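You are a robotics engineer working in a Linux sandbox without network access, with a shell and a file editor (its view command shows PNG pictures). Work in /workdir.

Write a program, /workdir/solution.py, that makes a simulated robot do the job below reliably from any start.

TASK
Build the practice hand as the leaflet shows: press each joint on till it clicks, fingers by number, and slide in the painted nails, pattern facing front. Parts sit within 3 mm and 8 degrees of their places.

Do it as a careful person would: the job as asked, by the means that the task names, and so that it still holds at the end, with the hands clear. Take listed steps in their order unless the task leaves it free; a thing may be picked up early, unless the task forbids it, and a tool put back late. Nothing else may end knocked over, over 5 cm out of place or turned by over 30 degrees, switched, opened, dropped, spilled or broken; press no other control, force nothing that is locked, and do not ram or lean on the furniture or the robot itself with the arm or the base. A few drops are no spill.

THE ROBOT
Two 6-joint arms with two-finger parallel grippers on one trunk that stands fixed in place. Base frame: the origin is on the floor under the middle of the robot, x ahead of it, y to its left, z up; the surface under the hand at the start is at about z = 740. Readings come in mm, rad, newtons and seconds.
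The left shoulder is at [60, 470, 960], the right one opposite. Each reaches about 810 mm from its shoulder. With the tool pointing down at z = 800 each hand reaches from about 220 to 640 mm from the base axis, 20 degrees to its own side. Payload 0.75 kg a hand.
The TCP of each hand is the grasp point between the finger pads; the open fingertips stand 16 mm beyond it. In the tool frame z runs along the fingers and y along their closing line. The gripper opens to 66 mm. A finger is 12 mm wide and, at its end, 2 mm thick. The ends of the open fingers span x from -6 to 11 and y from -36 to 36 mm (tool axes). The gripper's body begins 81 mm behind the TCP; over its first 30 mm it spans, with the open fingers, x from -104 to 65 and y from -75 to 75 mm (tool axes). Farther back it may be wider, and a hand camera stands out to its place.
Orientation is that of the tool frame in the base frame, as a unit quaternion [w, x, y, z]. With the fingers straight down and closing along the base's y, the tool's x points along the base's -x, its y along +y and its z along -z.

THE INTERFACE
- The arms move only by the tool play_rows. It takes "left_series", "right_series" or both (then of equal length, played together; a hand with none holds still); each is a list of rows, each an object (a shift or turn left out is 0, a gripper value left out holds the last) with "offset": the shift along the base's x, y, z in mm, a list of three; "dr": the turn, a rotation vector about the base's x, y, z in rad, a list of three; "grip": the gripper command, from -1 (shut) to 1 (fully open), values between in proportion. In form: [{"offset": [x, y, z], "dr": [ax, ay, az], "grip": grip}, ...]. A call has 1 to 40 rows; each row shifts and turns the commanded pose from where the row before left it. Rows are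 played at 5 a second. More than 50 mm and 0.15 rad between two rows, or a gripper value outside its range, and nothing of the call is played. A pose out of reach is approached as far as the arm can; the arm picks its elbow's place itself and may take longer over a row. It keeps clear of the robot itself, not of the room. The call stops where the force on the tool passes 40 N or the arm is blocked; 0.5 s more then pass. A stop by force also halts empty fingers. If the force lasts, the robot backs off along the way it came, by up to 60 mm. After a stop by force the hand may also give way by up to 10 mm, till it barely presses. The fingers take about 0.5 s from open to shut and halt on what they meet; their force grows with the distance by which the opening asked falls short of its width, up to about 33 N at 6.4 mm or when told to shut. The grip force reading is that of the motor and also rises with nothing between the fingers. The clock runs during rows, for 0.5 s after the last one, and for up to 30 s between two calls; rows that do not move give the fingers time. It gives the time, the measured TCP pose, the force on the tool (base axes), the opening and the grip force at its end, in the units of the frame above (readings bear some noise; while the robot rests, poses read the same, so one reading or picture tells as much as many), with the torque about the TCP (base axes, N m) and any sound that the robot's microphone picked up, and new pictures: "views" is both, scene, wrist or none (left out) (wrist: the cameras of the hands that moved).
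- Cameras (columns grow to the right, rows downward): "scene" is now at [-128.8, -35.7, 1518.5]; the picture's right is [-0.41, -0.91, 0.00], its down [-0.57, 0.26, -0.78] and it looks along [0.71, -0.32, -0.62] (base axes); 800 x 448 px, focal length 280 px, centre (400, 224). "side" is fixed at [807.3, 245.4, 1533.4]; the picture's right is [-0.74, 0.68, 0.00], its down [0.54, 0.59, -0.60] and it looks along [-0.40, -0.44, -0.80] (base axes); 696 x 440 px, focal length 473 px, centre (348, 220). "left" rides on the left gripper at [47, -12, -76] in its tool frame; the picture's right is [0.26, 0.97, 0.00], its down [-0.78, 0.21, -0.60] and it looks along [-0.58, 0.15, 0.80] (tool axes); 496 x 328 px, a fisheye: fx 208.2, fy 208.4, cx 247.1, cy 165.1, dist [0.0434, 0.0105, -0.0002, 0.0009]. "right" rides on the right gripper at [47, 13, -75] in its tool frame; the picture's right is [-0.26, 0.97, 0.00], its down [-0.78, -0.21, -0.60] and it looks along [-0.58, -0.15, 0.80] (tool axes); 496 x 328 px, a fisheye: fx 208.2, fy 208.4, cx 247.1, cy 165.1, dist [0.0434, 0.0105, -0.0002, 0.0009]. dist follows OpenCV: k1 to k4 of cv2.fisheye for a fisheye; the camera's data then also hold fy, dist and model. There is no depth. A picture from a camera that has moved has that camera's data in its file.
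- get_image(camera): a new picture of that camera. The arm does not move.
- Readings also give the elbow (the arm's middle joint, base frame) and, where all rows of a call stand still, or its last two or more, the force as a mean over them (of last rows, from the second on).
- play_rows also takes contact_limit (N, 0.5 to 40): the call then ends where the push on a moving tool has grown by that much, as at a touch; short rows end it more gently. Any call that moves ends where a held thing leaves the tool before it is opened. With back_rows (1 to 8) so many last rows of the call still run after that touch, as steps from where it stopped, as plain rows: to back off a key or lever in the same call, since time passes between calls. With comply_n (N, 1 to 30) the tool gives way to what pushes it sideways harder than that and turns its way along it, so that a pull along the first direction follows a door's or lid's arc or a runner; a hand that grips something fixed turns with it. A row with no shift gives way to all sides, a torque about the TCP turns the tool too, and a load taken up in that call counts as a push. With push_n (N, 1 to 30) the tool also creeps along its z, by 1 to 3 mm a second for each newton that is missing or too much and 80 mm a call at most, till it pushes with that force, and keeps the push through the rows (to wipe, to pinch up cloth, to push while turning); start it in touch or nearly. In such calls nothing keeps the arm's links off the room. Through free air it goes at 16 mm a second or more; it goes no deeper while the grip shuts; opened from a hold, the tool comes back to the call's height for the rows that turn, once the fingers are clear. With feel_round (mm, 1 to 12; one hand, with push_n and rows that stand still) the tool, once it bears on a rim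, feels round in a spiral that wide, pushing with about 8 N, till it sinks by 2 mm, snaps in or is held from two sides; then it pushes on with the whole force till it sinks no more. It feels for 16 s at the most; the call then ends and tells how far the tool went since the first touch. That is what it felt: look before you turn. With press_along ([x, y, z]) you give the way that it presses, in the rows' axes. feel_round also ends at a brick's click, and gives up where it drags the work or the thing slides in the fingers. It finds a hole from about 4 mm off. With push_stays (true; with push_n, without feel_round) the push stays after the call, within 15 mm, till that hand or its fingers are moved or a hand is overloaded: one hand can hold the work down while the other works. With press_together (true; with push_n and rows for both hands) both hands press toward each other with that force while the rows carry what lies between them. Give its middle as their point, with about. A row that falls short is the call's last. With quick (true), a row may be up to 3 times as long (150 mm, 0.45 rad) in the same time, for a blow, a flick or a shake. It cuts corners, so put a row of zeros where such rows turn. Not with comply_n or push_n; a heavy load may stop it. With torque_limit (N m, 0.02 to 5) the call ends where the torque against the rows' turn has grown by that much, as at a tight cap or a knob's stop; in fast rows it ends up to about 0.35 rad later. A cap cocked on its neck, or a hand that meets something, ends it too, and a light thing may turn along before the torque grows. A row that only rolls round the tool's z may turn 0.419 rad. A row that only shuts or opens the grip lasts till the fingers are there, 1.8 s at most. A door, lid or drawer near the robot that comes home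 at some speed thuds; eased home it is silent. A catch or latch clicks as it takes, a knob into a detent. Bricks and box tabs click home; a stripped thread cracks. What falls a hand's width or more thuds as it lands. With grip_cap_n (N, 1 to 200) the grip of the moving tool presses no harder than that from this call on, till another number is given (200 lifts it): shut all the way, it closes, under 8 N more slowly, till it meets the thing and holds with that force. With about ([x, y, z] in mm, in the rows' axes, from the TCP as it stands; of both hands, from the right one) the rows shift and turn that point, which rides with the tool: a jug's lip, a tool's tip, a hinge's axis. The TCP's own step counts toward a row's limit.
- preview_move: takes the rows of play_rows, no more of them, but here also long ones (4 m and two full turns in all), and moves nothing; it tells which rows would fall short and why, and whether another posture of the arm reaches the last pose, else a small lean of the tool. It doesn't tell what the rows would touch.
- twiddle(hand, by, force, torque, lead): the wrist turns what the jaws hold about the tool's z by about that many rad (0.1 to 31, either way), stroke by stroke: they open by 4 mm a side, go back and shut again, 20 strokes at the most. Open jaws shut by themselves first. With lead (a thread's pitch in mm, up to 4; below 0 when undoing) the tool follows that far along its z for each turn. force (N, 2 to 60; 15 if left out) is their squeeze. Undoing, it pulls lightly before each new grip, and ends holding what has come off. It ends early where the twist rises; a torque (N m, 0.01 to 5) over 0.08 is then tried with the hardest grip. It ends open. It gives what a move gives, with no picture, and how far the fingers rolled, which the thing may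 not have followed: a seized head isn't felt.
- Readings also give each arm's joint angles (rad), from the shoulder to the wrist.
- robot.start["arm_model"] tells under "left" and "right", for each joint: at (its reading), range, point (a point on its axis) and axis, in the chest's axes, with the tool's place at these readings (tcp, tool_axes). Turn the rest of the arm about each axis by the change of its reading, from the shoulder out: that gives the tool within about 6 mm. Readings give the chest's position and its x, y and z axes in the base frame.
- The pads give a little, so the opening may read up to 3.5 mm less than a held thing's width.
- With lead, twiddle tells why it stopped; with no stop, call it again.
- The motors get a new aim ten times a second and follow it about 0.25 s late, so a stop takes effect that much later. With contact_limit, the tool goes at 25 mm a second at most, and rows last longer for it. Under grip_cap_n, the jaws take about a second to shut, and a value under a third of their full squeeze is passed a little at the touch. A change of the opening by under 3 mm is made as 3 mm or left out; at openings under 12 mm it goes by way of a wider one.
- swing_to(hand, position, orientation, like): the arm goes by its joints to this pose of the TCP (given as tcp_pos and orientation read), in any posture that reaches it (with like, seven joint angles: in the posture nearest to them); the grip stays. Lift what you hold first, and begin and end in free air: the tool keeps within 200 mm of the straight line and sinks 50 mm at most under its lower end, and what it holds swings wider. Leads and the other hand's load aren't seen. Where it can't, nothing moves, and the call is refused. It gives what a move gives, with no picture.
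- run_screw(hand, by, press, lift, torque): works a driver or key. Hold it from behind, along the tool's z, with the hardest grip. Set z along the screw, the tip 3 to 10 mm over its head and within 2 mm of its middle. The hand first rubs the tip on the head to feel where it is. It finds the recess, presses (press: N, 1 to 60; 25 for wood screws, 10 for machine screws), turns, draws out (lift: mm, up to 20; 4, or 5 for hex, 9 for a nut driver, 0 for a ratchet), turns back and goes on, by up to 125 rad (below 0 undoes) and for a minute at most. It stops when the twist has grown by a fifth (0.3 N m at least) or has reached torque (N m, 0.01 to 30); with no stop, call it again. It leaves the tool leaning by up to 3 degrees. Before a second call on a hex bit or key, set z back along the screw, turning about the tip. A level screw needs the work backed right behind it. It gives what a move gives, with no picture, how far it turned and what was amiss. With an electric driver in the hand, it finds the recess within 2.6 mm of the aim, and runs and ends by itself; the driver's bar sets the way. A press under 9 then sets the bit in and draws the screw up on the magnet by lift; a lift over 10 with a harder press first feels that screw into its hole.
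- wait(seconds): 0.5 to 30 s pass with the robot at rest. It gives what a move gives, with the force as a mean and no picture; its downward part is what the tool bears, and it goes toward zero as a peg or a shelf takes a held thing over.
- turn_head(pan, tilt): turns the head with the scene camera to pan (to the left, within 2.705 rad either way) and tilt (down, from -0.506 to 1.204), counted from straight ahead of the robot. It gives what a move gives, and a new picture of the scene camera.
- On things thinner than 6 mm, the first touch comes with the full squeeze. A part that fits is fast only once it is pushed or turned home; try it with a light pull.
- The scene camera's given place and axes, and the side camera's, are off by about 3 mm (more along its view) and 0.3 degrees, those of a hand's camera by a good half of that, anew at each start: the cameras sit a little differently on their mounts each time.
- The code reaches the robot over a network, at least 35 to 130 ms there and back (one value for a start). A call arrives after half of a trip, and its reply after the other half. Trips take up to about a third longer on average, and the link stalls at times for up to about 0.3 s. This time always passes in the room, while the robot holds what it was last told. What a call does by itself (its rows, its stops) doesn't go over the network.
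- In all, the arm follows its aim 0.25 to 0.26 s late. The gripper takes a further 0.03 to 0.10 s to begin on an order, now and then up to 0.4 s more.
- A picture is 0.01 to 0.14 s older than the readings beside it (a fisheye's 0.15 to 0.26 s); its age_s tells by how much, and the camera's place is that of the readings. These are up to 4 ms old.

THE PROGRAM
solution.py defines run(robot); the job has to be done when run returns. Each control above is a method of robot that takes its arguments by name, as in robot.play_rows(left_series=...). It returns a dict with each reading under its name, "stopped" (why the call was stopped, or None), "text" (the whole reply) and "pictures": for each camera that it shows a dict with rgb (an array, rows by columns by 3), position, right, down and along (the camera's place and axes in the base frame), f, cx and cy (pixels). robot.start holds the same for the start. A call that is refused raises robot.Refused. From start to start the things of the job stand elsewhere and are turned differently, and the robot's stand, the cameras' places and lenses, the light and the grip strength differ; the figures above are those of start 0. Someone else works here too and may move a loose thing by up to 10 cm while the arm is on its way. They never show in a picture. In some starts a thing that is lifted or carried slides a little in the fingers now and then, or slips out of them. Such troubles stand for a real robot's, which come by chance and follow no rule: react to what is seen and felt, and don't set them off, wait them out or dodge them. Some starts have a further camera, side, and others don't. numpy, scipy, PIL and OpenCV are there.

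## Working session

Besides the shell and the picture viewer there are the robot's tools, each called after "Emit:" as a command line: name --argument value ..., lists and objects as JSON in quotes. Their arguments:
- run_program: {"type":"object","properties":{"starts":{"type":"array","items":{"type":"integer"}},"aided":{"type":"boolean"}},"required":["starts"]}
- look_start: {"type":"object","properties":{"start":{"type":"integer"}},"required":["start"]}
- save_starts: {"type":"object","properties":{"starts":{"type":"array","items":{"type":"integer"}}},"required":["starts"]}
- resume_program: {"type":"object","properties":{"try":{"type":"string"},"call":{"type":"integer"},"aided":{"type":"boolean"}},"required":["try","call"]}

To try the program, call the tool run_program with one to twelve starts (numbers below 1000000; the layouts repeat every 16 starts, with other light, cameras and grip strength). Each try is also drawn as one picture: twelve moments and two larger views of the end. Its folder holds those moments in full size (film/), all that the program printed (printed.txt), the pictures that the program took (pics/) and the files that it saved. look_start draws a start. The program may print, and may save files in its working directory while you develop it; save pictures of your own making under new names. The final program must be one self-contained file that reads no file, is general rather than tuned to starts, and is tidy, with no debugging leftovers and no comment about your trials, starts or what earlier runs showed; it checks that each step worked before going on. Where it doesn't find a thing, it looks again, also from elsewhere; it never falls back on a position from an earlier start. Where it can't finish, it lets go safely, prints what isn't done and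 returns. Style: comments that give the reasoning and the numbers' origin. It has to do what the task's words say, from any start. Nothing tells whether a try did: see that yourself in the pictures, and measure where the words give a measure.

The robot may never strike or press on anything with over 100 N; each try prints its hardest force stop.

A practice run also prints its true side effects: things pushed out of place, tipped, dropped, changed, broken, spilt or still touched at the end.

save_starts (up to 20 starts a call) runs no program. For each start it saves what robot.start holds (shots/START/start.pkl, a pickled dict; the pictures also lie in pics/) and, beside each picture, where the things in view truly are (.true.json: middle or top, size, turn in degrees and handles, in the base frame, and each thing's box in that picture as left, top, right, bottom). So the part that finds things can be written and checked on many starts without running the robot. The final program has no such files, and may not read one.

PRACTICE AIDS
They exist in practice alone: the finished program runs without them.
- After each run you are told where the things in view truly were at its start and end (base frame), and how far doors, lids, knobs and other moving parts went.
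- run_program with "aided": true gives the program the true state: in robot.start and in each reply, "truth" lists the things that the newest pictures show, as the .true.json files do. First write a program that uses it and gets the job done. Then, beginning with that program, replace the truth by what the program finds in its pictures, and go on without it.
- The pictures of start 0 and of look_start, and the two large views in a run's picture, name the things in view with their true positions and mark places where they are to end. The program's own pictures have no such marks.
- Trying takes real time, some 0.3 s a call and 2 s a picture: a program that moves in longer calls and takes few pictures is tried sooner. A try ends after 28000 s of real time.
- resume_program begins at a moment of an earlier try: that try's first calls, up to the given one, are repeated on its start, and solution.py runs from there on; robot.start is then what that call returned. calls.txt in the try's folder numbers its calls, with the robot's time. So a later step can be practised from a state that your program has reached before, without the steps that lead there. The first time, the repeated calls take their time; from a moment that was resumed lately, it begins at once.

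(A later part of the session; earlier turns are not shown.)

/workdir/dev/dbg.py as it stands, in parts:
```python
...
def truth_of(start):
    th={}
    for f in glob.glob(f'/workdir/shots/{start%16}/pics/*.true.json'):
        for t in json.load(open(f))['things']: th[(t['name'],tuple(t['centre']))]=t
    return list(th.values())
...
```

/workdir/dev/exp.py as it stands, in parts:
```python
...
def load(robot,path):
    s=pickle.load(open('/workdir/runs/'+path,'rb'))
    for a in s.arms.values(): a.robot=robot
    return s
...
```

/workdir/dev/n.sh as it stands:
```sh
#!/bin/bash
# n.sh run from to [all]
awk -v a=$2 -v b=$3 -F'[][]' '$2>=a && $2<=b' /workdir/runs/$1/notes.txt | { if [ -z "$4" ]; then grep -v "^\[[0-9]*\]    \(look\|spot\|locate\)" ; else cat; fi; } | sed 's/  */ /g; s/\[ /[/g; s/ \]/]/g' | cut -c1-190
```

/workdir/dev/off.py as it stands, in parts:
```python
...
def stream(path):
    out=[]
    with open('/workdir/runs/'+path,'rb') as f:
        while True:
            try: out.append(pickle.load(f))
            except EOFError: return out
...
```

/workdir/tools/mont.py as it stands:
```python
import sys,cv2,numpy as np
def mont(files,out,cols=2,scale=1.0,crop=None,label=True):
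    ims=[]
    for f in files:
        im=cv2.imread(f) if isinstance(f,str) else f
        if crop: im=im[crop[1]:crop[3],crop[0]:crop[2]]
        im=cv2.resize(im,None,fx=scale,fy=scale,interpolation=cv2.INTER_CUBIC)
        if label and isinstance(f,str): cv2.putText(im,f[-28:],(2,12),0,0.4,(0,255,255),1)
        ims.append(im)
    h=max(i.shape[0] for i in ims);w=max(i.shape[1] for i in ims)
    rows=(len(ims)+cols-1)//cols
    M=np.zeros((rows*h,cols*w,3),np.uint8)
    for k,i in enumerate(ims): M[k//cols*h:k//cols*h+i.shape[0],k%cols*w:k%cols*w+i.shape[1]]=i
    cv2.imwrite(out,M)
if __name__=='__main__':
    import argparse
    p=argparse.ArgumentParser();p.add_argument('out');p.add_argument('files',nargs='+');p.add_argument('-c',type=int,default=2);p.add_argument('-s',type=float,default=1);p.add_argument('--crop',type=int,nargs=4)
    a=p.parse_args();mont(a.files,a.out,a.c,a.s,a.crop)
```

```bash
cd /workdir && cat dev/t30.py dev/tr.py dev/off.py dev/dbg.py; ls dev tools v shots | head -120
```

```text
"""kinematic dry run of the planner on the true layouts"""
from t17 import *
import io,contextlib
class Kin:
    def __init__(s,st):
        s.start=pickle.load(open(f'/workdir/shots/{st}/start.pkl','rb'));s.r={k:v for k,v in s.start.items() if k!='pictures'};s.n=0;s.rows=0;s.hold=18;s.minspare=9
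        s.M={h:forward(h,np.delete(s.r[h+'_joint angles'],2)) for h in SIDE}
    def play_rows(s,views=None,**kw):
        (k,rows),=kw.items();h=k.split('_')[0];M=s.M[h];s.n+=1;s.rows+=len(rows)
        reach=lambda M:norm((M[:3,3]-shoulder(h))[:2])
        for r in rows:
            six=np.r_[r.get('offset',[0,0,0]),r.get('dr',[0,0,0])]
            assert norm(six[:3])<=50 and norm(six[3:])<=.15,six
            N=stepped(M,six);N[2,3]-=.038*(reach(N)-reach(M));M=N
            if 'grip' in r: s.r[h+'_gripper_width']=33*(r['grip']+1) or s.hold
            s.minspare=min(s.minspare,spare(inverse(h,M)))
        s.M[h]=M;q=inverse(h,M);x,y,z,w=Rotation.from_matrix(M[:3,:3]).as_quat()
        s.r.update({h+'_tcp_pos':M[:3,3].copy(),h+'_orientation':[w,x,y,z],h+'_joint angles':np.insert(q,2,0),'text':'','stopped':None});return dict(s.r)
class Dry(Job):
    def look(s,*a): pass
    def view(s,*a): pass
    def sight(s,*a): pass
    def check_loose(s,*a): pass
    def look_for(s,part,arm): s.robot.hold=18 if part.round else None
    def locate_load(s,*a): return True
    def look_at_joint(s,*a): pass
    def search(s):
        s.parts+=s.missing;s.missing=[]
    def press(s,part,arm,joint):
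        s.align(part,arm,joint);arm.glide(joint.world()@inv(part.pose));s.txt.append('> '+describe(arm.tool.pose));return True
    def pick(s,part,plan):
        c,arm,g=plan.first_grasp();s.robot.hold=g['width'][0];s.look_for=lambda *a:0
        s.txt.append('| %s@%d,%d %.1f %s %s%s'%(part.name,*part.middle()[:2],c,arm.hand[0],describe(part.world()@g['pose'][0]),'*'*int(g['makeshift'][0]>0)));super().pick(part,plan)
    def checkpoint(s,j):
        t=' '.join(s.txt)
        if t and (s.loud or t.count('|')>2 or '*' in t or 'blocker' in t or 'early' in t): print('  ',t,'%.0fs'%(time.time()-s.t))
        s.txt=[];s.t=time.time()
sol.BAND[:]=1e-5
def dry(st,loud=False,change=None):
    r=Kin(st);w=Dry(r);w.txt=[];w.loud=loud;w.t=t=time.time()
    sol.note=lambda *a:w.txt.append(str(a)) if a[0] in('early','blocker') or loud and a[0]=='watch' else 0
    w.board.pose=shift(543,-98 if st==0 else -48,748)@turn(Z,rad(-90));w.board_found=True;w.parts=true_parts(st);w.missing=[]
    for k in range(5-sum(p.kind=='tip' for p in w.parts)):
        p=Part('tip');p.pose=shift(511+30*k,-372,750)@turn(Z,rad(59))@turn(X,rad(90))@shift(z=-18);w.parts.append(p)
    for n,c in zip((4,3,1,5,2),RACK_SLOTS):
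        if not any(p.name=='nail %d'%n for p in w.parts): p=Part('nail',n);p.pose=w.board.pose@shift(*c);w.parts.append(p)
    if change: change(w)
    w.clutter=np.where((PL[:,0]>555)&(PL[:,1]<-405),810,740.);w.lay_floor();print('== start',st,len(w.parts))
    try:
        for a in w.arms: w.park(a)
        w.build()
    except Trouble as e: print('GIVE UP',e)
    w.checkpoint(0);w.finish();print('   calls',r.n,'rows',r.rows,'spare %.2f'%r.minspare,'%.0fs'%(time.time()-t))
if __name__=='__main__':
    for a in sys.argv[1:]: dry(abs(int(a)),a[0]=='+')
"""true state per call: tr.py run a b name[,name] [hand]"""
from off import *
run,a,b,names=sys.argv[1],int(sys.argv[2]),int(sys.argv[3]),sys.argv[4].split(',');last=None
for n,k,kw,r in stream(run+'/calls.pkl'):
    h=next((h for h in SIDE if h+'_series' in kw),None)
    if a<=n<=b and h and r.get('truth') and h==(sys.argv[5:] or [h])[0]:
        p=np.array(r[h+'_tcp_pos']);out=[]
        for name in names:
            T=[t for t in r['truth'] if t['name'].endswith(name)]
            if T: t=min(T,key=lambda t:norm(t['centre']-p));out.append('%s %d,%d,%d y%d t%d'%(name,*t['centre'],t['yaw'],t['tilt']))
        if out!=last: print(n,h[0],'%.1f,%.1f,%.1f'%tuple(p),'w%.1f'%r[h+'_gripper_width'],' | '.join(out))
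        last=out
"""offline access to a run's traces"""
from rig import *
class N: n=0
import collections;CASTS=collections.defaultdict(list)
R[0]=N;sol.note=lambda *a:print(*[fmt(t) for t in a]);Search.told=lambda s,spot,J:print('   spot',spot,', '.join('%s %d %.2f'%(p.name,m,sh) for m,sh,M,p in J[:3]))
def stream(path):
    out=[]
    with open('/workdir/runs/'+path,'rb') as f:
        while True:
            try: out.append(pickle.load(f))
            except EOFError: return out
def body(name,M):
    if name[:3]=='jaw': b=Frame(M,None,jaw_shapes(int(name[3:])))
    elif name in('board','stand'): b=Frame(M,None,{'board':board_shapes,'stand':stand_shapes}[name]())
    else:
        k=name.split();b=Part(k[0],int(k[1]) if k[1:] else 0);b.pose=M
    b.name=name;return b
def views(run,entry):
    B=[body(n,M) for n,M,f in entry[2][0][2]];fitted=[b for b,(n,M,f) in zip(B,entry[2][0][2]) if f]
    V=[]
    for file,cam,_ in entry[2]:
        v=View(pic_file('/workdir/runs/%s/%s'%(run,picname(run,file))),Frame(cam),B);v.file=file;V.append(v)
    return V,fitted
@functools.lru_cache(None)
def picmap(run):
    C=[n for n,k,kw,r in stream(run+'/calls.pkl') if kw.get('views') or k in('turn_head','get_image')]
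    F=sorted((f for f in os.listdir('/workdir/runs/%s/pics'%run) if f.endswith('.png') and f[:4]!='000_'),key=lambda f:int(f.split('_')[0]))
    return dict(zip(C[::-1],F[::-1])) if len(C)<=len(F) else dict(zip(C,F))
def picname(run,file): return 'pics/'+picmap(run)[int(file.split('/')[1].split('_')[0])]
def sights(run,a,b):
    S=[]
    for e in stream(run+'/trace.pkl'):
        if a<=e[0]<=b and e[1]=='look' and len(e[2])==1:
            (v,),_=views(run,e);S.append(Sight(v,v.bodies[:2],v.bodies[-4:],CASTS[v.file[-6:]]));S[-1].file=v.file
    return S
def show(run,calls,out='/workdir/v/a.png',tag=None,scale=2,cols=2,zoom=None,name=None):
    I=[]
    for e in stream(run+'/trace.pkl'):
        if e[0] in calls and tag in(None,e[1]):
            V,F=views(run,e)
            for v in V:
                if zoom:
                    near=lambda b:norm(b.pose[:3,3]-v.bodies[-4+2*('left' in V[-1].file)*0].pose[:3,3]);C=[b for b in v.bodies if b.name==name] or F[-1:];b=max(C,key=lambda b:b.pose[2,3]);u=v.pixels(apply(b.pose,[(0,0,8)]))[0];im=draw(v,F,scale,(u[0]-zoom,u[1]-zoom,u[0]+zoom,u[1]+zoom),2.)
                else: im=draw(v,F,scale)
                cv2.putText(im,'%d %s'%(e[0],e[1]),(2,12),0,.45,(0,255,255),1);I.append(im)
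    mont(I,out,cols)
if __name__=='__main__':
    import argparse
    p=argparse.ArgumentParser();p.add_argument('run');p.add_argument('calls',type=int,nargs='+');p.add_argument('-t');p.add_argument('-n');p.add_argument('-s',type=float,default=1.5);p.add_argument('-c',type=int,default=2);p.add_argument('-z',type=int)
    a=p.parse_args();show(a.run,a.calls,tag=a.t,scale=a.s,cols=a.c,zoom=a.z,name=a.n)
import sys,pickle,time,json,os,glob
sys.path.insert(0,'/workdir/dev');sys.path.insert(0,'/workdir/tools')
from sol import *
import sol
from mont import mont
np.set_printoptions(precision=2,suppress=True,linewidth=220)
class Spy:
    def __init__(s,robot): s._r=robot;s.start=robot.start;s.Refused=robot.Refused;s.n=0;s.log=[];s.truth=None;s.t=0
    def __getattr__(s,k):
        if k.startswith('__'): raise AttributeError(k)
        def f(**kw):
            t=time.time();r=getattr(s._r,k)(**kw);s.n+=1;s.t+=time.time()-t
            ex=[l for l in r['text'].split('\n') if l and not l.startswith(('left_','right_','time_s','chest','head','left joints','right joints','truth','stops so far'))]
            ex=[l[:110] for l in ex if not l.startswith('pictures')]
            if ex or r.get('stopped'): print(f'   [{s.n}] TEXT',ex)
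            if r.get('truth'): s.truth=r['truth']
            s.log.append((s.n,k,kw,{a:b for a,b in r.items() if a!='pictures'}));return r
        return f
def draw(view,bodies,scale=2,box=None,gap=3.):
    im=cv2.resize((255*(view.image[:,:,::-1]/255)**.8).astype(np.uint8),None,fx=scale,fy=scale,interpolation=cv2.INTER_CUBIC)
    S=view.outline(bodies,gap) if bodies else None
    if S:
        off,w=view.find_edges(S,2)
        for u,o,ww in zip(S['pixel'],off,w):
            col=(0,255,0) if abs(o)<.6 and ww>0 else (0,0,255) if ww>0 else (255,100,0)
            cv2.circle(im,tuple(np.round(((u+.5)*scale-.5)*4).astype(int)),3 if scale<4 else 5,col,-1,cv2.LINE_AA,2)
    if box is not None:
        p=int(200*scale);im=np.pad(im,((p,p),(p,p),(0,0)));b=[int(x*scale)+p for x in box];im=im[b[1]:b[3],b[0]:b[2]]
    return np.ascontiguousarray(im[::-1,::-1]) if view.fisheye is not None else im
def truth_of(start):
    th={}
    for f in glob.glob(f'/workdir/shots/{start%16}/pics/*.true.json'):
        for t in json.load(open(f))['things']: th[(t['name'],tuple(t['centre']))]=t
    return list(th.values())
def pic_file(path):
    p=json.load(open(path[:-4]+'.json'));p={k:(np.array(v) if isinstance(v,list) else v) for k,v in p.items()};p['rgb']=cv2.imread(path)[:,:,::-1].copy();return p
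dev:
P.json
P1.0.json
P1.6.json
P2.2.json
P2.json
__pycache__
ba.py
ba2.py
build.py
cal.pkl
dbg.py
ed.py
exp.py
kin.py
load.py
n.sh
off.py
ov1.6.pkl
rig.py
shapes.py
show.py
sol.py
src_v1
survey0.py
sv.py
t1.py
t10.py
t11.py
t12.py
t13.py
t14.py
t15.py
t16.py
t17.py
t18.py
t19.py
t2.py
t20.py
t21.py
t22.py
t23.py
t24.py
t25.py
t26.py
t3.py
t30.py
t31.py
t32.py
t4.py
t40.py
t41.py
t42.py
t43.py
t44.py
t45.py
t5.py
t6.py
t7.py
t8.py
t9.py
tr.py
vis.py
vw.py
x40.py
x41.py
x42.py

shots:
0
1
10
11
12
13
14
15
2
3
4
5
6
7
8
9

tools:
__pycache__
geo.py
mont.py
rot.py
summ.py

v:
a.png
b.png
c.png
c2.png
c6.png
c7.png
d.png
d1.txt
d2.txt
```

```bash
cd /workdir && python - <<'E'
import sys; sys.path.insert(0,'dev')
from dbg import *
for st in range(16):
    T=truth_of(st)
    print(st,' | '.join('%s %d,%d,%d y%s t%s'%(t['name'],*t['centre'],t.get('yaw'),t.get('tilt')) for t in sorted(T,key=lambda t:t['centre'][1]) if 'nail' in t['name']))
print([t for t in truth_of(0) if 'nail' in t['name']][0])
print(sorted(set(t['name'] for t in truth_of(0))))
E
cat dev/t17.py | head -40
```

```text
0 painted nail 605,-328,769 y-90.0 t0 | painted nail 605,-288,769 y-90.0 t0 | painted nail 605,-248,769 y-90.0 t0
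1 painted nail 605,-318,769 y-90.0 t0 | painted nail 605,-278,769 y-90.0 t0 | painted nail 605,-238,769 y-90.0 t0 | painted nail 605,-198,769 y-90.0 t0 | painted nail 605,-158,769 y-90.0 t0
2 painted nail 605,-158,769 y-90.0 t0
3 painted nail 605,-318,769 y-90.0 t0 | painted nail 605,-278,769 y-90.0 t0 | painted nail 605,-238,769 y-90.0 t0 | painted nail 605,-198,769 y-90.0 t0 | painted nail 605,-158,769 y-90.0 t0
4 painted nail 605,-318,769 y-90.0 t0 | painted nail 605,-278,769 y-90.0 t0 | painted nail 605,-238,769 y-90.0 t0 | painted nail 605,-198,769 y-90.0 t0 | painted nail 605,-158,769 y-90.0 t0
5 painted nail 605,-318,769 y-90.0 t0 | painted nail 605,-278,769 y-90.0 t0 | painted nail 605,-238,769 y-90.0 t0 | painted nail 605,-198,769 y-90.0 t0 | painted nail 605,-158,769 y-90.0 t0
6 painted nail 605,-318,769 y-90.0 t0 | painted nail 605,-278,769 y-90.0 t0 | painted nail 605,-238,769 y-90.0 t0 | painted nail 605,-198,769 y-90.0 t0 | painted nail 605,-158,769 y-90.0 t0
7 painted nail 605,-318,769 y-90.0 t0 | painted nail 605,-278,769 y-90.0 t0 | painted nail 605,-198,769 y-90.0 t0 | painted nail 605,-158,769 y-90.0 t0
8 painted nail 605,-318,769 y-90.0 t0 | painted nail 605,-278,769 y-90.0 t0 | painted nail 605,-238,769 y-90.0 t0 | painted nail 605,-198,769 y-90.0 t0 | painted nail 605,-158,769 y-90.0 t0
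9 painted nail 605,-318,769 y-90.0 t0 | painted nail 605,-278,769 y-90.0 t0 | painted nail 605,-238,769 y-90.0 t0 | painted nail 605,-198,769 y-90.0 t0 | painted nail 605,-158,769 y-90.0 t0
10 painted nail 605,-318,769 y-90.0 t0 | painted nail 605,-278,769 y-90.0 t0 | painted nail 605,-238,769 y-90.0 t0 | painted nail 605,-198,769 y-90.0 t0 | painted nail 605,-158,769 y-90.0 t0
11 painted nail 605,-278,769 y-90.0 t0 | painted nail 605,-238,769 y-90.0 t0 | painted nail 605,-198,769 y-90.0 t0 | painted nail 605,-158,769 y-90.0 t0
12 painted nail 605,-318,769 y-90.0 t0 | painted nail 605,-278,769 y-90.0 t0 | painted nail 605,-238,769 y-90.0 t0 | painted nail 605,-198,769 y-90.0 t0 | painted nail 605,-158,769 y-90.0 t0
13 painted nail 605,-278,769 y-90.0 t0 | painted nail 605,-238,769 y-90.0 t0 | painted nail 605,-198,769 y-90.0 t0 | painted nail 605,-158,769 y-90.0 t0
14 painted nail 605,-318,769 y-90.0 t0 | painted nail 605,-278,769 y-90.0 t0 | painted nail 605,-238,769 y-90.0 t0 | painted nail 605,-198,769 y-90.0 t0 | painted nail 605,-158,769 y-90.0 t0
15 painted nail 605,-318,769 y-90.0 t0 | painted nail 605,-278,769 y-90.0 t0 | painted nail 605,-238,769 y-90.0 t0 | painted nail 605,-198,769 y-90.0 t0 | painted nail 605,-158,769 y-90.0 t0
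{'name': 'painted nail', 'centre': [605.0, -288.0, 769.0], 'size': [12.0, 2.0, 38.0], 'yaw': -90.0, 'tilt': 0, 'foot_top_z': [750.0, 788.0], 'box': [60, 176, 73, 187]}
['painted nail', 'practice finger', 'practice fingertip', 'practice palm', 'practice stand', 'practice thumb', 'wrist cuff']
from dbg import *
class Fake:
    def __init__(s,st): s.start=pickle.load(open(f'/workdir/shots/{st}/start.pkl','rb'))
def true_parts(st):
    P=[];N={53:2,57:4,44:5,62:3,37:1};col={-158:4,-198:3,-238:1,-278:5,-318:2}
    for t in truth_of(st):
        k=t['name'].split()[-1];c=t['centre'];L=t['size'][2]
        kind={'cuff':'cuff','palm':'palm','fingertip':'tip','finger':'finger','thumb':'finger','nail':'nail'}.get(k)
        if not kind: continue
        n=N[int(L)] if kind=='finger' else col[int(c[1])+(50 if st%16==0 else 0)] if kind=='nail' else 0
        M=shift(*c)@turn(Z,rad(t['yaw']))@turn(X,rad(t['tilt']))@shift(15.6 if kind=='palm' else 0,0,-L/2)
        P.append(Part(kind,n));P[-1].pose=M
    return P
PL=Relief.places()
def floor_map(B,far):
    loc=apply(inv(B),np.c_[PL,0*PL[:,0]]);f=np.where((np.abs(loc[:,0])<300)&(np.abs(loc[:,1])<105),748.,740.)
    f=np.maximum(f,740+2*(loc[:,1]-far));f[PL[:,0]<175]=893;f[(PL[:,0]>555)&(PL[:,1]<-405)]=np.maximum(810,f[(PL[:,0]>555)&(PL[:,1]<-405)]);f[PL[:,1]<-590]=1500
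    return f.reshape(Relief.SIZE)
CL={}
def cloud(b):
    k=getattr(b,'name',id(b))
    if k not in CL: CL[k]=np.vstack([s.cloud(1.2) for s in b.solids if s.radius<250])
    return apply(b.world(),CL[k])
def seats(B):
    cuff=B@shift(z=16.4);palm=cuff@shift(z=22);S=[('cuff',0,cuff),('palm',0,palm)]
    S+=[('finger',n,palm@shift(*PALM_SEAT[n])) for n in range(1,6)]
    S+=[('tip',0,palm@shift(*PALM_SEAT[n])@shift(z=FINGER_LENGTH[n])) for n in range(1,6)]
    S+=[('nail',n,palm@shift(*PALM_SEAT[n])@shift(0,-3.2,FINGER_LENGTH[n]+11)) for n in range(1,6)]
    return S
def desc(M):
    z=M[:3,2];return 'az%d t%d%s%s'%(np.degrees(np.arctan2(z[1],z[0])),np.degrees(np.arccos(-z[2]))+.5,'H' if M[2,0]>0.05 else '','s' if abs(M[2,1])>.1 else '')
if __name__=='__main__':
  for st in map(int,sys.argv[1:]):
    r=Fake(st);arms=[Arm(r,h) for h in SIDE];B=shift(543,-98 if st==0 else -48,748)@turn(Z,rad(-90))
    board=Frame(B,None,board_shapes());stand=Frame(B,None,stand_shapes());P=true_parts(st);CL.clear()
    far=max(170,max(p.middle()[0] for p in P)-543+25);floor=floor_map(B,far);print('== start',st,len(P))
    for kind,n,seat in seats(B):
        C=[p for p in P if p.kind==kind and p.number==n and not p.fixed]
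        if not C:
            p=Part(kind,n,seat);p.fixed=True;P.append(p);continue
```

View /workdir/runs/044_start20/film.png

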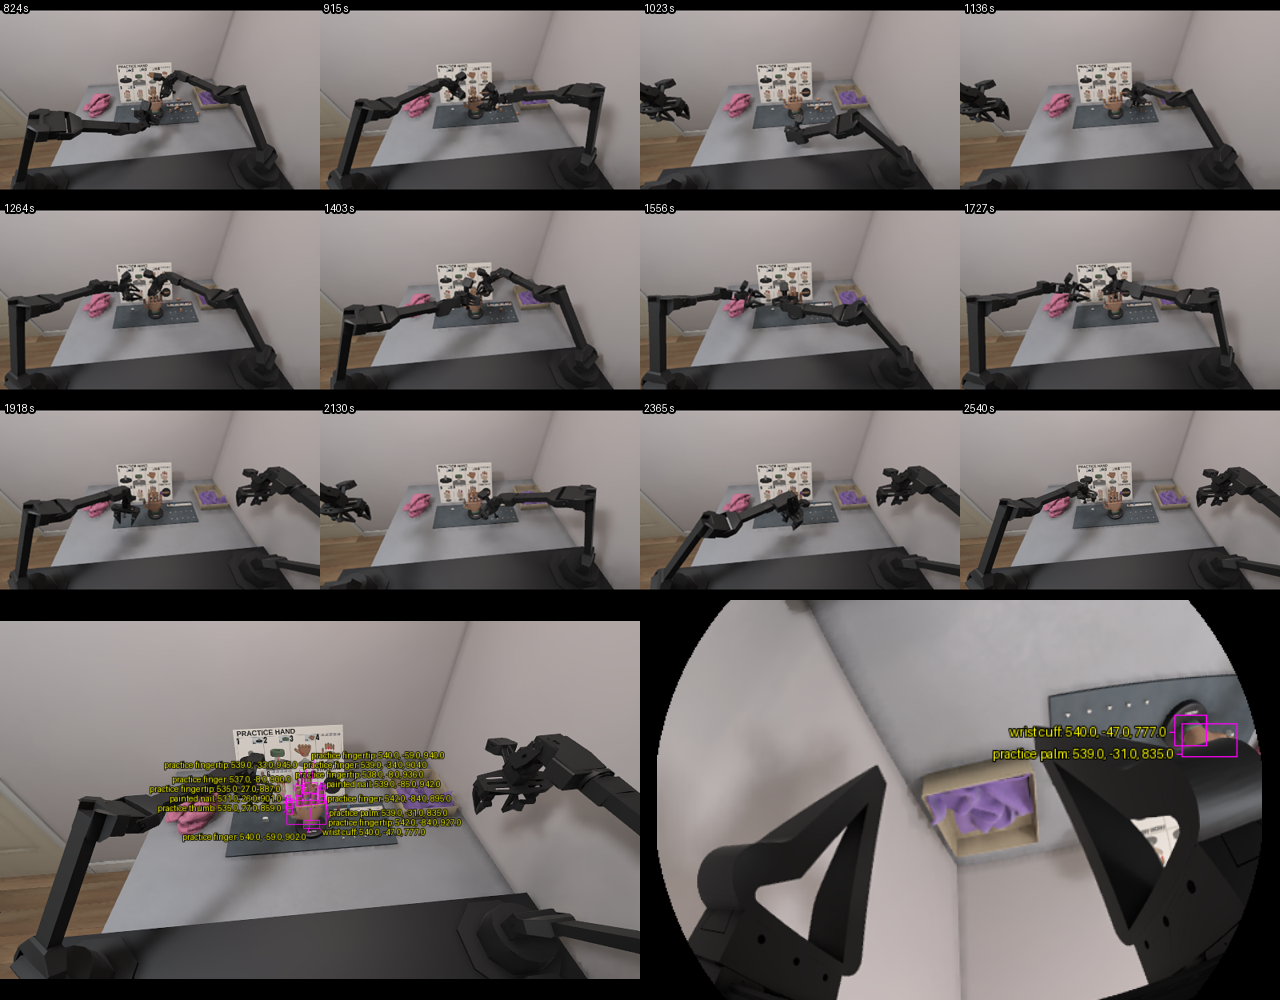

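```bash
cd /workdir && ls -la v pics | head -40; ls runs | head -70 | tr '\n' ' '
```

```text
pics:
total 8
drwxr-xr-x  2 agent agent 4096 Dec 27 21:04 .
drwxr-xr-x 10 agent agent 4096 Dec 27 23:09 ..

v:
total 7492
drwxr-xr-x  2 agent agent    4096 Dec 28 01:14 .
drwxr-xr-x 10 agent agent    4096 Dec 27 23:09 ..
-rw-r--r--  1 agent agent 1231222 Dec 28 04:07 a.png
-rw-r--r--  1 agent agent  919582 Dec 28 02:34 b.png
-rw-r--r--  1 agent agent 2579649 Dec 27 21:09 c.png
-rw-r--r--  1 agent agent   37101 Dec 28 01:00 c2.png
-rw-r--r--  1 agent agent   36132 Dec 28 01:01 c6.png
-rw-r--r--  1 agent agent   39516 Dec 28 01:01 c7.png
-rw-r--r--  1 agent agent 2799244 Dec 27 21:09 d.png
-rw-r--r--  1 agent agent    1005 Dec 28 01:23 d1.txt
-rw-r--r--  1 agent agent     608 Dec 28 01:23 d2.txt
002_start1 003_start4 004_start4 005_start4 005_start9 006_start4 007_start4 008_start4 009_start4 010_start4 011_start4 012_start4 013_start4 014_start4 014_start9 015_start4 016_start4 017_start4 018_start4 018_start9 019_start9 020_start4 021_start4 022_start4 023_start4 024_start4 025_start4 026_start4 027_start4 028_start4 029_start4 030_start4 031_start4 032_start4 033_start4 034_start4 035_start4 036_start14 036_start2 036_start6 036_start7 037_start3 037_start4 038_start3 038_start4 039_start17 039_start20 040_start20 041_start17 041_start20 042_start17 043_start20 044_start20 
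```

```bash
cd /workdir && ls runs/002_start1/pics | head -50 | tr '\n' ' '; python - <<'E'
import cv2,glob,numpy as np
# find wrist pictures with the most bright-white area (leaflet) in early runs
best=[]
for f in glob.glob('/workdir/runs/00[2-5]_start*/pics/*.png'):
    im=cv2.imread(f)
    g=cv2.cvtColor(im,cv2.COLOR_BGR2GRAY)
    e=cv2.Canny(g,80,160).mean()
    best.append((e,f))
best.sort(reverse=True)
print(best[:8])
E
```

```text
000_left.json 000_left.png 000_right.json 000_right.png 000_scene.json 000_scene.png 000_side.json 000_side.png [(np.float64(28.550507720298977), '/workdir/runs/002_start1/pics/000_right.png'), (np.float64(20.19930787765539), '/workdir/runs/005_start4/pics/162_right.png'), (np.float64(19.95101880877743), '/workdir/runs/002_start1/pics/000_side.png'), (np.float64(19.40149242722266), '/workdir/runs/005_start4/pics/161_right.png'), (np.float64(19.3309586447679), '/workdir/runs/005_start4/pics/156_right.png'), (np.float64(18.772958054681354), '/workdir/runs/005_start4/pics/159_right.png'), (np.float64(18.721233280881197), '/workdir/runs/005_start4/pics/158_right.png'), (np.float64(18.540980281274585), '/workdir/runs/003_start4/pics/009_right.png')]
```

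```bash
cd /workdir && python - <<'E'
import cv2,glob,numpy as np,json
# pictures of run 044 whose camera looks most level toward +x and is near the leaflet
best=[]
for f in glob.glob('/workdir/runs/0*/pics/*_right.json')+glob.glob('/workdir/runs/0*/pics/*_left.json'):
    j=json.load(open(f));p=np.array(j['position']);a=np.array(j['along'])
    t=np.array([760,-50,860.]);d=t-p;n=np.linalg.norm(d)
    c=a@d/n
    best.append((n/ max(c,0.01)**3,f))
best.sort()
print(best[:8])
I=[cv2.resize(cv2.imread(f[:-5]+'.png')[::-1,::-1],None,fx=2,fy=2,interpolation=cv2.INTER_CUBIC) for _,f in best[:12:6]]
cv2.imwrite('v/a.png',np.vstack(I))
E
```

```text
[(np.float64(201.4606980400038), '/workdir/runs/003_start4/pics/011_right.json'), (np.float64(212.73141020721516), '/workdir/runs/003_start4/pics/009_right.json'), (np.float64(225.94394782913616), '/workdir/runs/023_start4/pics/125_left.json'), (np.float64(228.25224437605073), '/workdir/runs/003_start4/pics/010_right.json'), (np.float64(292.6398740805766), '/workdir/runs/003_start4/pics/012_right.json'), (np.float64(298.99840506015977), '/workdir/runs/003_start4/pics/007_right.json'), (np.float64(320.94520989816033), '/workdir/runs/039_start17/pics/455_right.json'), (np.float64(323.88250704971625), '/workdir/runs/039_start17/pics/431_right.json')]
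```

View /workdir/v/a.png

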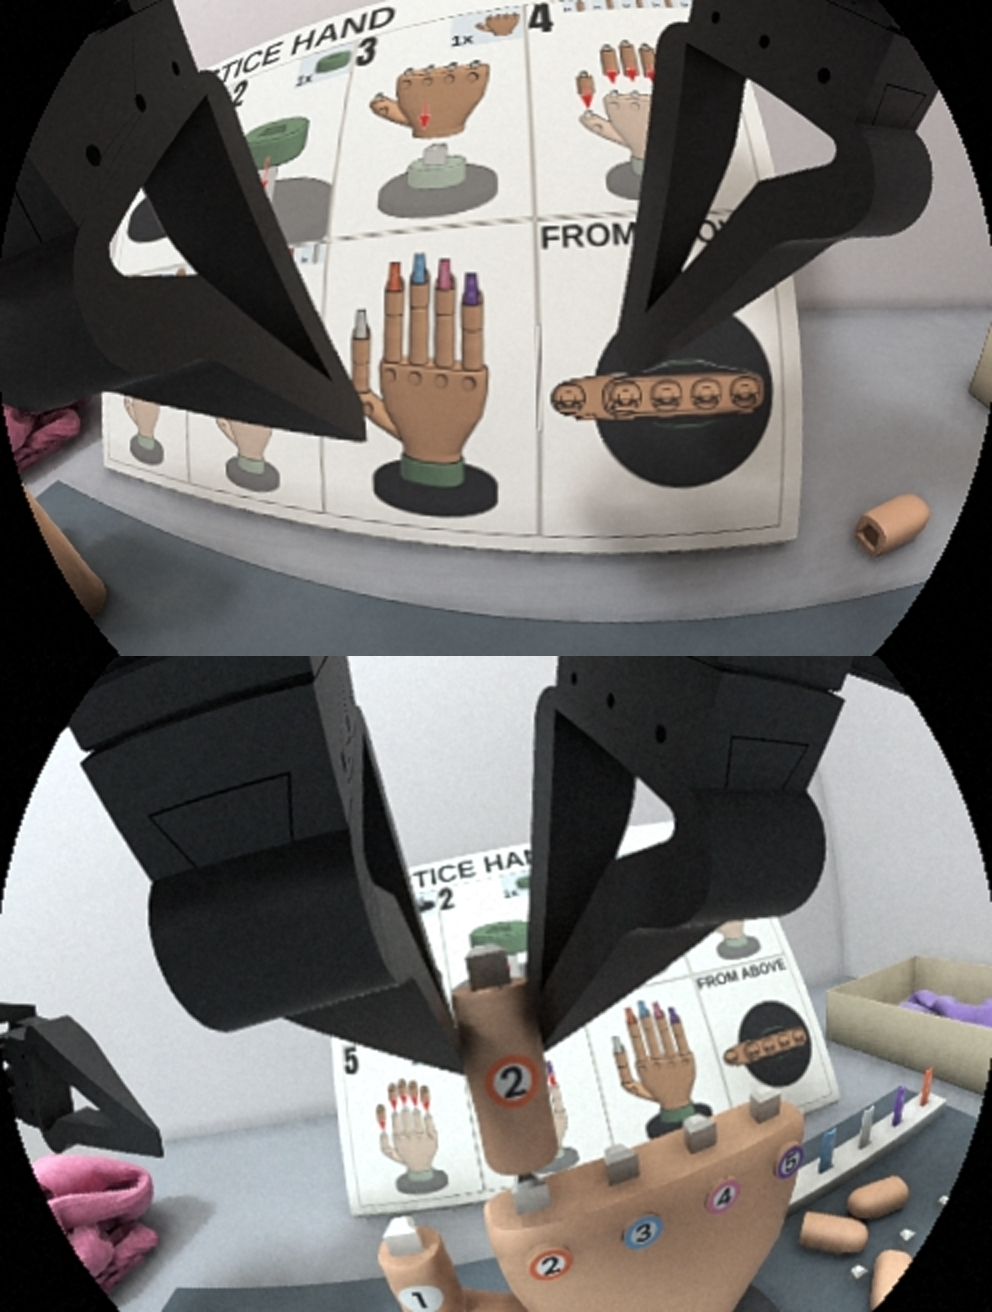

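```bash
cd /workdir && dev/n.sh 044_start20 416 751 | grep -E "=====|bear|seat|on tip|TEXT" | cut -c1-130; for r in 039_start17 039_start20; do dev/n.sh $r 0 420 | grep -E "=====|bear|seat| on |TEXT" | awk '/===== finger 1/{p=1} /===== finger 2/{p=0} p' | cut -c1-130; done
```

```text
[416] ===== tip 1 t=825
[471] bear 6.0 [0.2 0.8 6.7] [-2.1 3.5 5.4] [-0.3 0.7 -0.1]
[472] bear 12.0 [0.4 1. 6.5] [-1.2 2.8 13.2] [-0.3 0.5 -0.1]
[473] bear 18.0 [-0. 1.5 5.4] [-0.4 1.4 17.3] [-0.1 0.4 0.1]
[474] bear 24.0 [-0.4 1.3 4.3] [1.7 1.9 21.2] [-0.4 0.2 -0.]
[475] bear 29.0 [-0.4 1.4 2.9] [4.3 -0.2 28.2] [-0.2 0.3 -0.2]
[476] bear 33.0 [-3.1 1.3 -0.9] [1. 4.1 27.] [-0.5 0.2 0.]
[477] TEXT ['heard: snap'] None
[477] bear 37.0 [-11.3 1.5 -12.2] [2.1 2.9 29.1] [-1.1 -0.8 -0.5]
[478] on tip 1 [-7. 1.1 -10.4 0.7 0.4 -0.3] click
[481] ===== tip 5 t=963
[550] bear 6.0 [-0.3 0. 4.5] [-3.2 -1.5 6.4] [-1.7 2.2 0.1]
[551] bear 12.0 [-0.5 0.2 2.1] [4. 0.4 12.4] [-1.6 1.9 0.2]
[552] TEXT ['heard: snap'] None
[552] bear 18.0 [-0.6 0.4 0.6] [4.1 1.1 18.1] [-1.8 1.7 0.3]
[553] on tip 5 [-0.3 0.2 1. 2.1 1. 0.] click
[556] ===== tip 2 t=1112
[628] bear 6.0 [0.4 -0.4 6.3] [-3.6 -1.8 1.6] [0.1 0.6 -0.7]
[629] bear 12.0 [0.1 -0.3 6.] [4.8 3.1 9.9] [0.1 0.6 -0.6]
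[630] bear 18.0 [0. -0.6 3.9] [-1.1 -0.2 14.8] [0.2 0.4 -0.5]
[631] TEXT ['heard: snap'] None
[631] bear 24.0 [0.2 -0.6 -0.2] [10.4 8.4 21.1] [0.1 0.5 -0.6]
[632] on tip 2 [1.7 -2.7 1.4 0.2 -0.9 1.1] click
[635] ===== tip 4 t=1272
[702] bear 6.0 [-0.1 0.2 6.3] [-5.5 -2.3 9.2] [-2.8 1.1 -0.]
[703] bear 12.0 [-0.3 0.4 6.1] [2.4 0.1 15.6] [-2.8 1.1 -0.]
[704] bear 18.0 [-0.3 0.3 4.5] [6.4 2.4 20.4] [-3.2 0.8 0.1]
[705] TEXT ['heard: snap'] None
[705] bear 24.0 [-0.8 0.4 -0.2] [6.4 3.5 24.8] [-3.4 0.4 0.4]
[706] on tip 4 [-0.4 -0.3 0.2 1.5 2. 0.2] click
[709] ===== tip 3 t=1424
[744] bear 6.0 [0.6 -0.5 6.5] [-0.5 1.5 1.2] [-0.1 0.3 -1.6]
[745] bear 12.0 [-0.6 -0.5 4.6] [10.4 7.5 8.6] [-0.3 0.3 -1.]
[746] TEXT ['heard: snap'] None
[746] bear 18.0 [-0.5 -0.7 1.3] [0.3 1.4 8.8] [-0.3 -0.1 -1.]
[747] seat [-0.6 -0.3 -0.2] [8.9 6.4 10.9]
[748] on tip 3 [2.4 -1.1 1.2 0.1 -0.7 1.5] click
[751] ===== nail 1 t=1495
[177] ===== finger 1 t=357
[298] ===== finger 1 t=582
[358] bear 6.0 [2.1 1. 5.1] [-3.3 3.6 3.6] [-0.1 0. -0.2]
[359] bear 12.0 [2.1 1.1 4.4] [4.1 -3.1 8.8] [0. -0.2 -0.]
[360] bear 18.0 [1.2 0.6 -0.4] [0. 2.9 14.8] [0. 0.3 0.2]
[361] bear 24.0 [1.4 0.9 -1.] [-0.1 3.7 23.] [-0.1 0.3 0.]
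[362] TEXT ['heard: snap'] None
[362] bear 29.0 [0. 1.1 -2.9] [-1.3 6.4 24.9] [-0. 0.5 0.1]
[363] on finger 1 [0.7 0.1 -1.8 -0.5 -0.1 -0.]
[143] ===== finger 1 t=301
[230] bear 6.0 [0.7 0.2 1.7] [-5.1 5.5 5.9] [-1.8 -2.2 0.3]
[231] TEXT ['heard: snap'] None
[231] bear 12.0 [0.8 0.9 0.7] [-5.5 7.6 12.] [-1.8 -2.3 0.3]
[232] on finger 1 [-0.3 -1.2 0.8 1.8 -1.3 0.1]
```

```bash
cd /workdir && for r in 036_start14 036_start2 036_start6 036_start7 037_start3 037_start4 038_start3 038_start4 039_start17 039_start20 040_start20 041_start17 041_start20 042_start17 043_start20 044_start20; do echo -n "$r: "; dev/n.sh $r 0 2000 | awk '/bear/{f=$3; z=$0} /snap/{s=1} / on /{printf "%s%s=%s%s  ", $3,($4 ~ /^[0-9]/ ? $4 : ""),f,(s?"":"?"); s=0}'; echo; done
```

```text
036_start14: 
036_start2: 
036_start6: 
036_start7: 
037_start3: cuff=3.0?  ['stopped=3.0?  the=3.0?  
037_start4: cuff=3.0?  ['stopped=3.0?  the=3.0?  
038_start3: cuff=3.0?  palm=33.0  finger1=24.0  
038_start4: cuff=3.0?  palm=33.0  finger1=36.0  finger2=27.0  
039_start17: cuff=3.0?  palm=18.0  finger1=29.0  finger2=12.0  finger3=18.0  finger4=24.0  
039_start20: cuff=3.0?  palm=29.0  finger1=12.0  finger2=18.0  finger3=12.0  finger4=18.0  finger5=18.0  ['stopped=33.0  ['stopped=33.0?  the=33.0?  
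040_start20: tip=?  tip=6.0  tip=27.0?  
041_start17: 
041_start20: 
042_start17: 
043_start20: 
044_start20: tip1=37.0  tip5=18.0  tip2=24.0  tip4=24.0  tip3=18.0  nail1=18.0?  nail5=18.0?  awk: fatal: cannot open file `/workdir/runs/036_start14/notes.txt' for reading: No such file or directory
awk: fatal: cannot open file `/workdir/runs/036_start2/notes.txt' for reading: No such file or directory
awk: fatal: cannot open file `/workdir/runs/036_start6/notes.txt' for reading: No such file or directory
awk: fatal: cannot open file `/workdir/runs/036_start7/notes.txt' for reading: No such file or directory
awk: fatal: cannot open file `/workdir/runs/041_start17/notes.txt' for reading: No such file or directory
awk: fatal: cannot open file `/workdir/runs/041_start20/notes.txt' for reading: No such file or directory
awk: fatal: cannot open file `/workdir/runs/042_start17/notes.txt' for reading: No such file or directory
```

```bash
cd /workdir && python dev/tr.py 044_start20 465 482 tip,thumb,stand,palm; dev/n.sh 044_start20 440 482 | cut -c1-150
```

```text
465 l 529.4,14.0,901.2 w18.3 tip 538,24,899 y-89 t0 | thumb 540,25,859 y-90 t0 | palm 541,-32,835 y-89 t0
466 l 532.0,16.3,899.9 w18.3 tip 540,26,898 y-89 t1 | thumb 540,25,859 y-90 t0 | palm 541,-32,835 y-89 t0
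467 l 530.3,15.3,897.0 w18.1 tip 539,26,895 y-85 t4 | thumb 539,25,859 y-90 t0 | palm 541,-32,835 y-89 t0
468 l 530.9,15.2,895.6 w18.1 tip 539,26,893 y-85 t4 | thumb 540,25,859 y-90 t0 | palm 541,-32,835 y-89 t0
469 l 531.4,14.7,895.2 w18.0 tip 540,25,893 y-84 t2 | thumb 540,25,859 y-90 t0 | palm 541,-32,835 y-89 t0
470 l 530.8,14.2,895.1 w18.0 tip 540,25,893 y-83 t2 | thumb 540,25,859 y-90 t0 | palm 541,-32,835 y-89 t0
471 l 530.9,14.6,895.2 w18.0 tip 540,25,893 y-84 t1 | thumb 540,25,859 y-90 t0 | palm 541,-32,835 y-89 t0
473 l 531.8,15.1,893.8 w18.0 tip 540,26,892 y-84 t1 | thumb 540,25,859 y-90 t0 | palm 541,-32,835 y-89 t0
474 l 531.7,15.3,892.7 w17.9 tip 540,26,891 y-84 t1 | thumb 540,26,859 y-90 t0 | palm 541,-31,835 y-89 t0
475 l 531.7,15.4,891.3 w17.9 tip 540,26,890 y-83 t1 | thumb 540,26,859 y-90 t0 | palm 541,-31,835 y-89 t1
476 l 531.5,18.0,887.4 w17.7 tip 539,29,887 y-82 t1 | thumb 540,28,858 y-89 t2 | palm 541,-29,836 y-89 t2
477 l 531.9,26.0,876.1 w17.6 tip 539,39,882 y-82 t6 | thumb 539,36,855 y-89 t6 | palm 541,-23,837 y-89 t6
478 l 530.6,21.7,877.9 w17.5 tip 539,35,884 y-82 t4 | thumb 539,32,856 y-89 t4 | palm 541,-26,837 y-88 t4
479 l 530.2,24.4,874.0 w29.5 tip 539,25,887 y-83 t0 | thumb 539,25,859 y-89 t0 | palm 541,-32,835 y-88 t0
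480 l 530.7,25.2,897.0 w29.7 tip 540,25,887 y-83 t0 | thumb 539,25,859 y-89 t0 | palm 541,-32,835 y-88 t0
482 l 295.3,468.4,1063.0 w65.6 tip 539,25,887 y-84 t0 | thumb 539,25,859 y-89 t0 | palm 541,-32,835 y-88 t0
[442] gripped 18.4 [0.2 -0.6 0.3 0. 0.2 0.2] [-5.7 4.5 1.9]
[444] in hand [0.7 0. 0.7 0.9 0.3 1.9]
[447] watch az59 t60 220.0
[450] miss [1.4 1.2 2.9 -0.3 -0.3 1.2]
[455] to 35.4 [1.9 -1.6 34.9] [2.8 -1.8 1.] owed 0.0
[456] to 31.9 [-0.5 1.8 33.6] [1. -0.6 1.4] owed 1.7
[457] to 30.6 [1.1 -2.1 29.] [3.1 -1.1 1.7] owed 0.1
[458] to 26.0 [-2.1 2.7 26.4] [1.1 -1.7 2.] owed 0.5
[459] to 23.4 [2.1 -1.2 23.9] [0.7 -0.9 0.6] owed 1.1
[460] to 20.9 [-1.5 1. 19.7] [1.4 -1.7 2.1] owed 0.0
[461] to 16.7 [0.7 -1.2 17.2] [0.9 0. 2.2] owed 0.5
[462] to 14.5 [-0.4 0.8 14.7] [-7.1 5.1 0.1] owed 0.7
[464] check [-0.8 -0.6 -0.6 -0.4 0.1 0.3]
[465] to 13.1 [0.9 -1.2 12.8] [4.3 -3.5 0.4] owed 0.0
[466] to 10.8 [-1.1 1.6 11.6] [1.8 -2.7 2.4] owed 0.9
[467] to 9.6 [-0.4 0.1 8.6] [3.1 -2.2 1.9] owed 0.0
[468] to 6.6 [-0.4 0.9 7.] [2.2 -1.4 6.5] owed 0.5
[469] to 0.0 [0.1 1.7 6.6] [-0.1 2.8 9.2] owed 6.6
[470] to 0.0 [0.7 1.5 6.5] [-1.8 3. 12.6] owed 13.1
[471] bear 6.0 [0.2 0.8 6.7] [-2.1 3.5 5.4] [-0.3 0.7 -0.1]
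[472] bear 12.0 [0.4 1. 6.5] [-1.2 2.8 13.2] [-0.3 0.5 -0.1]
[473] bear 18.0 [-0. 1.5 5.4] [-0.4 1.4 17.3] [-0.1 0.4 0.1]
[474] bear 24.0 [-0.4 1.3 4.3] [1.7 1.9 21.2] [-0.4 0.2 -0.]
[475] bear 29.0 [-0.4 1.4 2.9] [4.3 -0.2 28.2] [-0.2 0.3 -0.2]
[476] bear 33.0 [-3.1 1.3 -0.9] [1. 4.1 27.] [-0.5 0.2 0.]
[477] TEXT ['heard: snap'] None
[477] bear 37.0 [-11.3 1.5 -12.2] [2.1 2.9 29.1] [-1.1 -0.8 -0.5]
[478] on tip 1 [-7. 1.1 -10.4 0.7 0.4 -0.3] click
[481] ===== tip 5 t=963
[481] tip [517.5 -355.5 749.3] right 6.7 az150 t0 [0.5 11.3 20.9] makeshift
```

```bash
cd /workdir && cat > dev/fin.py <<'E'
"""last true poses of the kit in the stand's axes: fin.py run [call]"""
from off import *
def final(run,upto=1e9):
    last=[]
    for n,k,kw,r in stream(run+'/calls.pkl'):
        if n>upto: break
        for t in r.get('truth') or []:
            last=[u for u in last if not(u['name']==t['name'] and u['size']==t['size'] and (norm(np.subtract(u['centre'],t['centre']))<12 or t['name'].split()[-1] not in('fingertip','nail')))]+[dict(t,n=n)]
    return last
if __name__=='__main__':
    L=final(sys.argv[1],*map(int,sys.argv[2:]))
    for t in sorted(L,key=lambda t:(t['name'],-t['centre'][1])):
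        if t['n']>max(u['n'] for u in L)-30: print(t['name'],t['centre'],t['yaw'],t['tilt'],t['n'])
E
python dev/fin.py 044_start20 900; cat runs/044_start20/printed.txt | tail -30 | cut -c1-250
```

```text
painted nail [531.0, 26.0, 902.0] -85.0 0 900
painted nail [533.0, -8.0, 961.0] -58.0 2 900
painted nail [539.0, -85.0, 942.0] -85.0 1 900
painted nail [604.0, -158.0, 769.0] -90.0 0 900
painted nail [604.0, -198.0, 769.0] -90.0 0 900
practice finger [537.0, -8.0, 900.0] -83.0 0 900
practice finger [539.0, -34.0, 904.0] -82.0 0 900
practice finger [540.0, -59.0, 902.0] -86.0 0 900
practice finger [542.0, -84.0, 895.0] -84.0 0 900
practice fingertip [535.0, 27.0, 887.0] -82.0 0 900
practice fingertip [538.0, -8.0, 936.0] -85.0 3 900
practice fingertip [539.0, -33.0, 945.0] -84.0 2 900
practice fingertip [540.0, -59.0, 940.0] -89.0 1 900
practice palm [539.0, -31.0, 835.0] -86.0 0 900
practice thumb [535.0, 27.0, 859.0] -87.0 0 900
wrist cuff [539.0, -47.0, 777.0] -87.0 0 900
nail 2: the right hand was stopped: stopped in row 4 (right hand): the held thing left the tool; the commanded pose is now the measured one
nail 2: the nail 2 was not found
nail 2: the nail 2 was not found
nail 2: the nail 2 was not found
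nail 2: the nail 2 was not found
nail 2: the nail 2 was not found
stopped early
calls 1236 real 1657 s cpu 62
```

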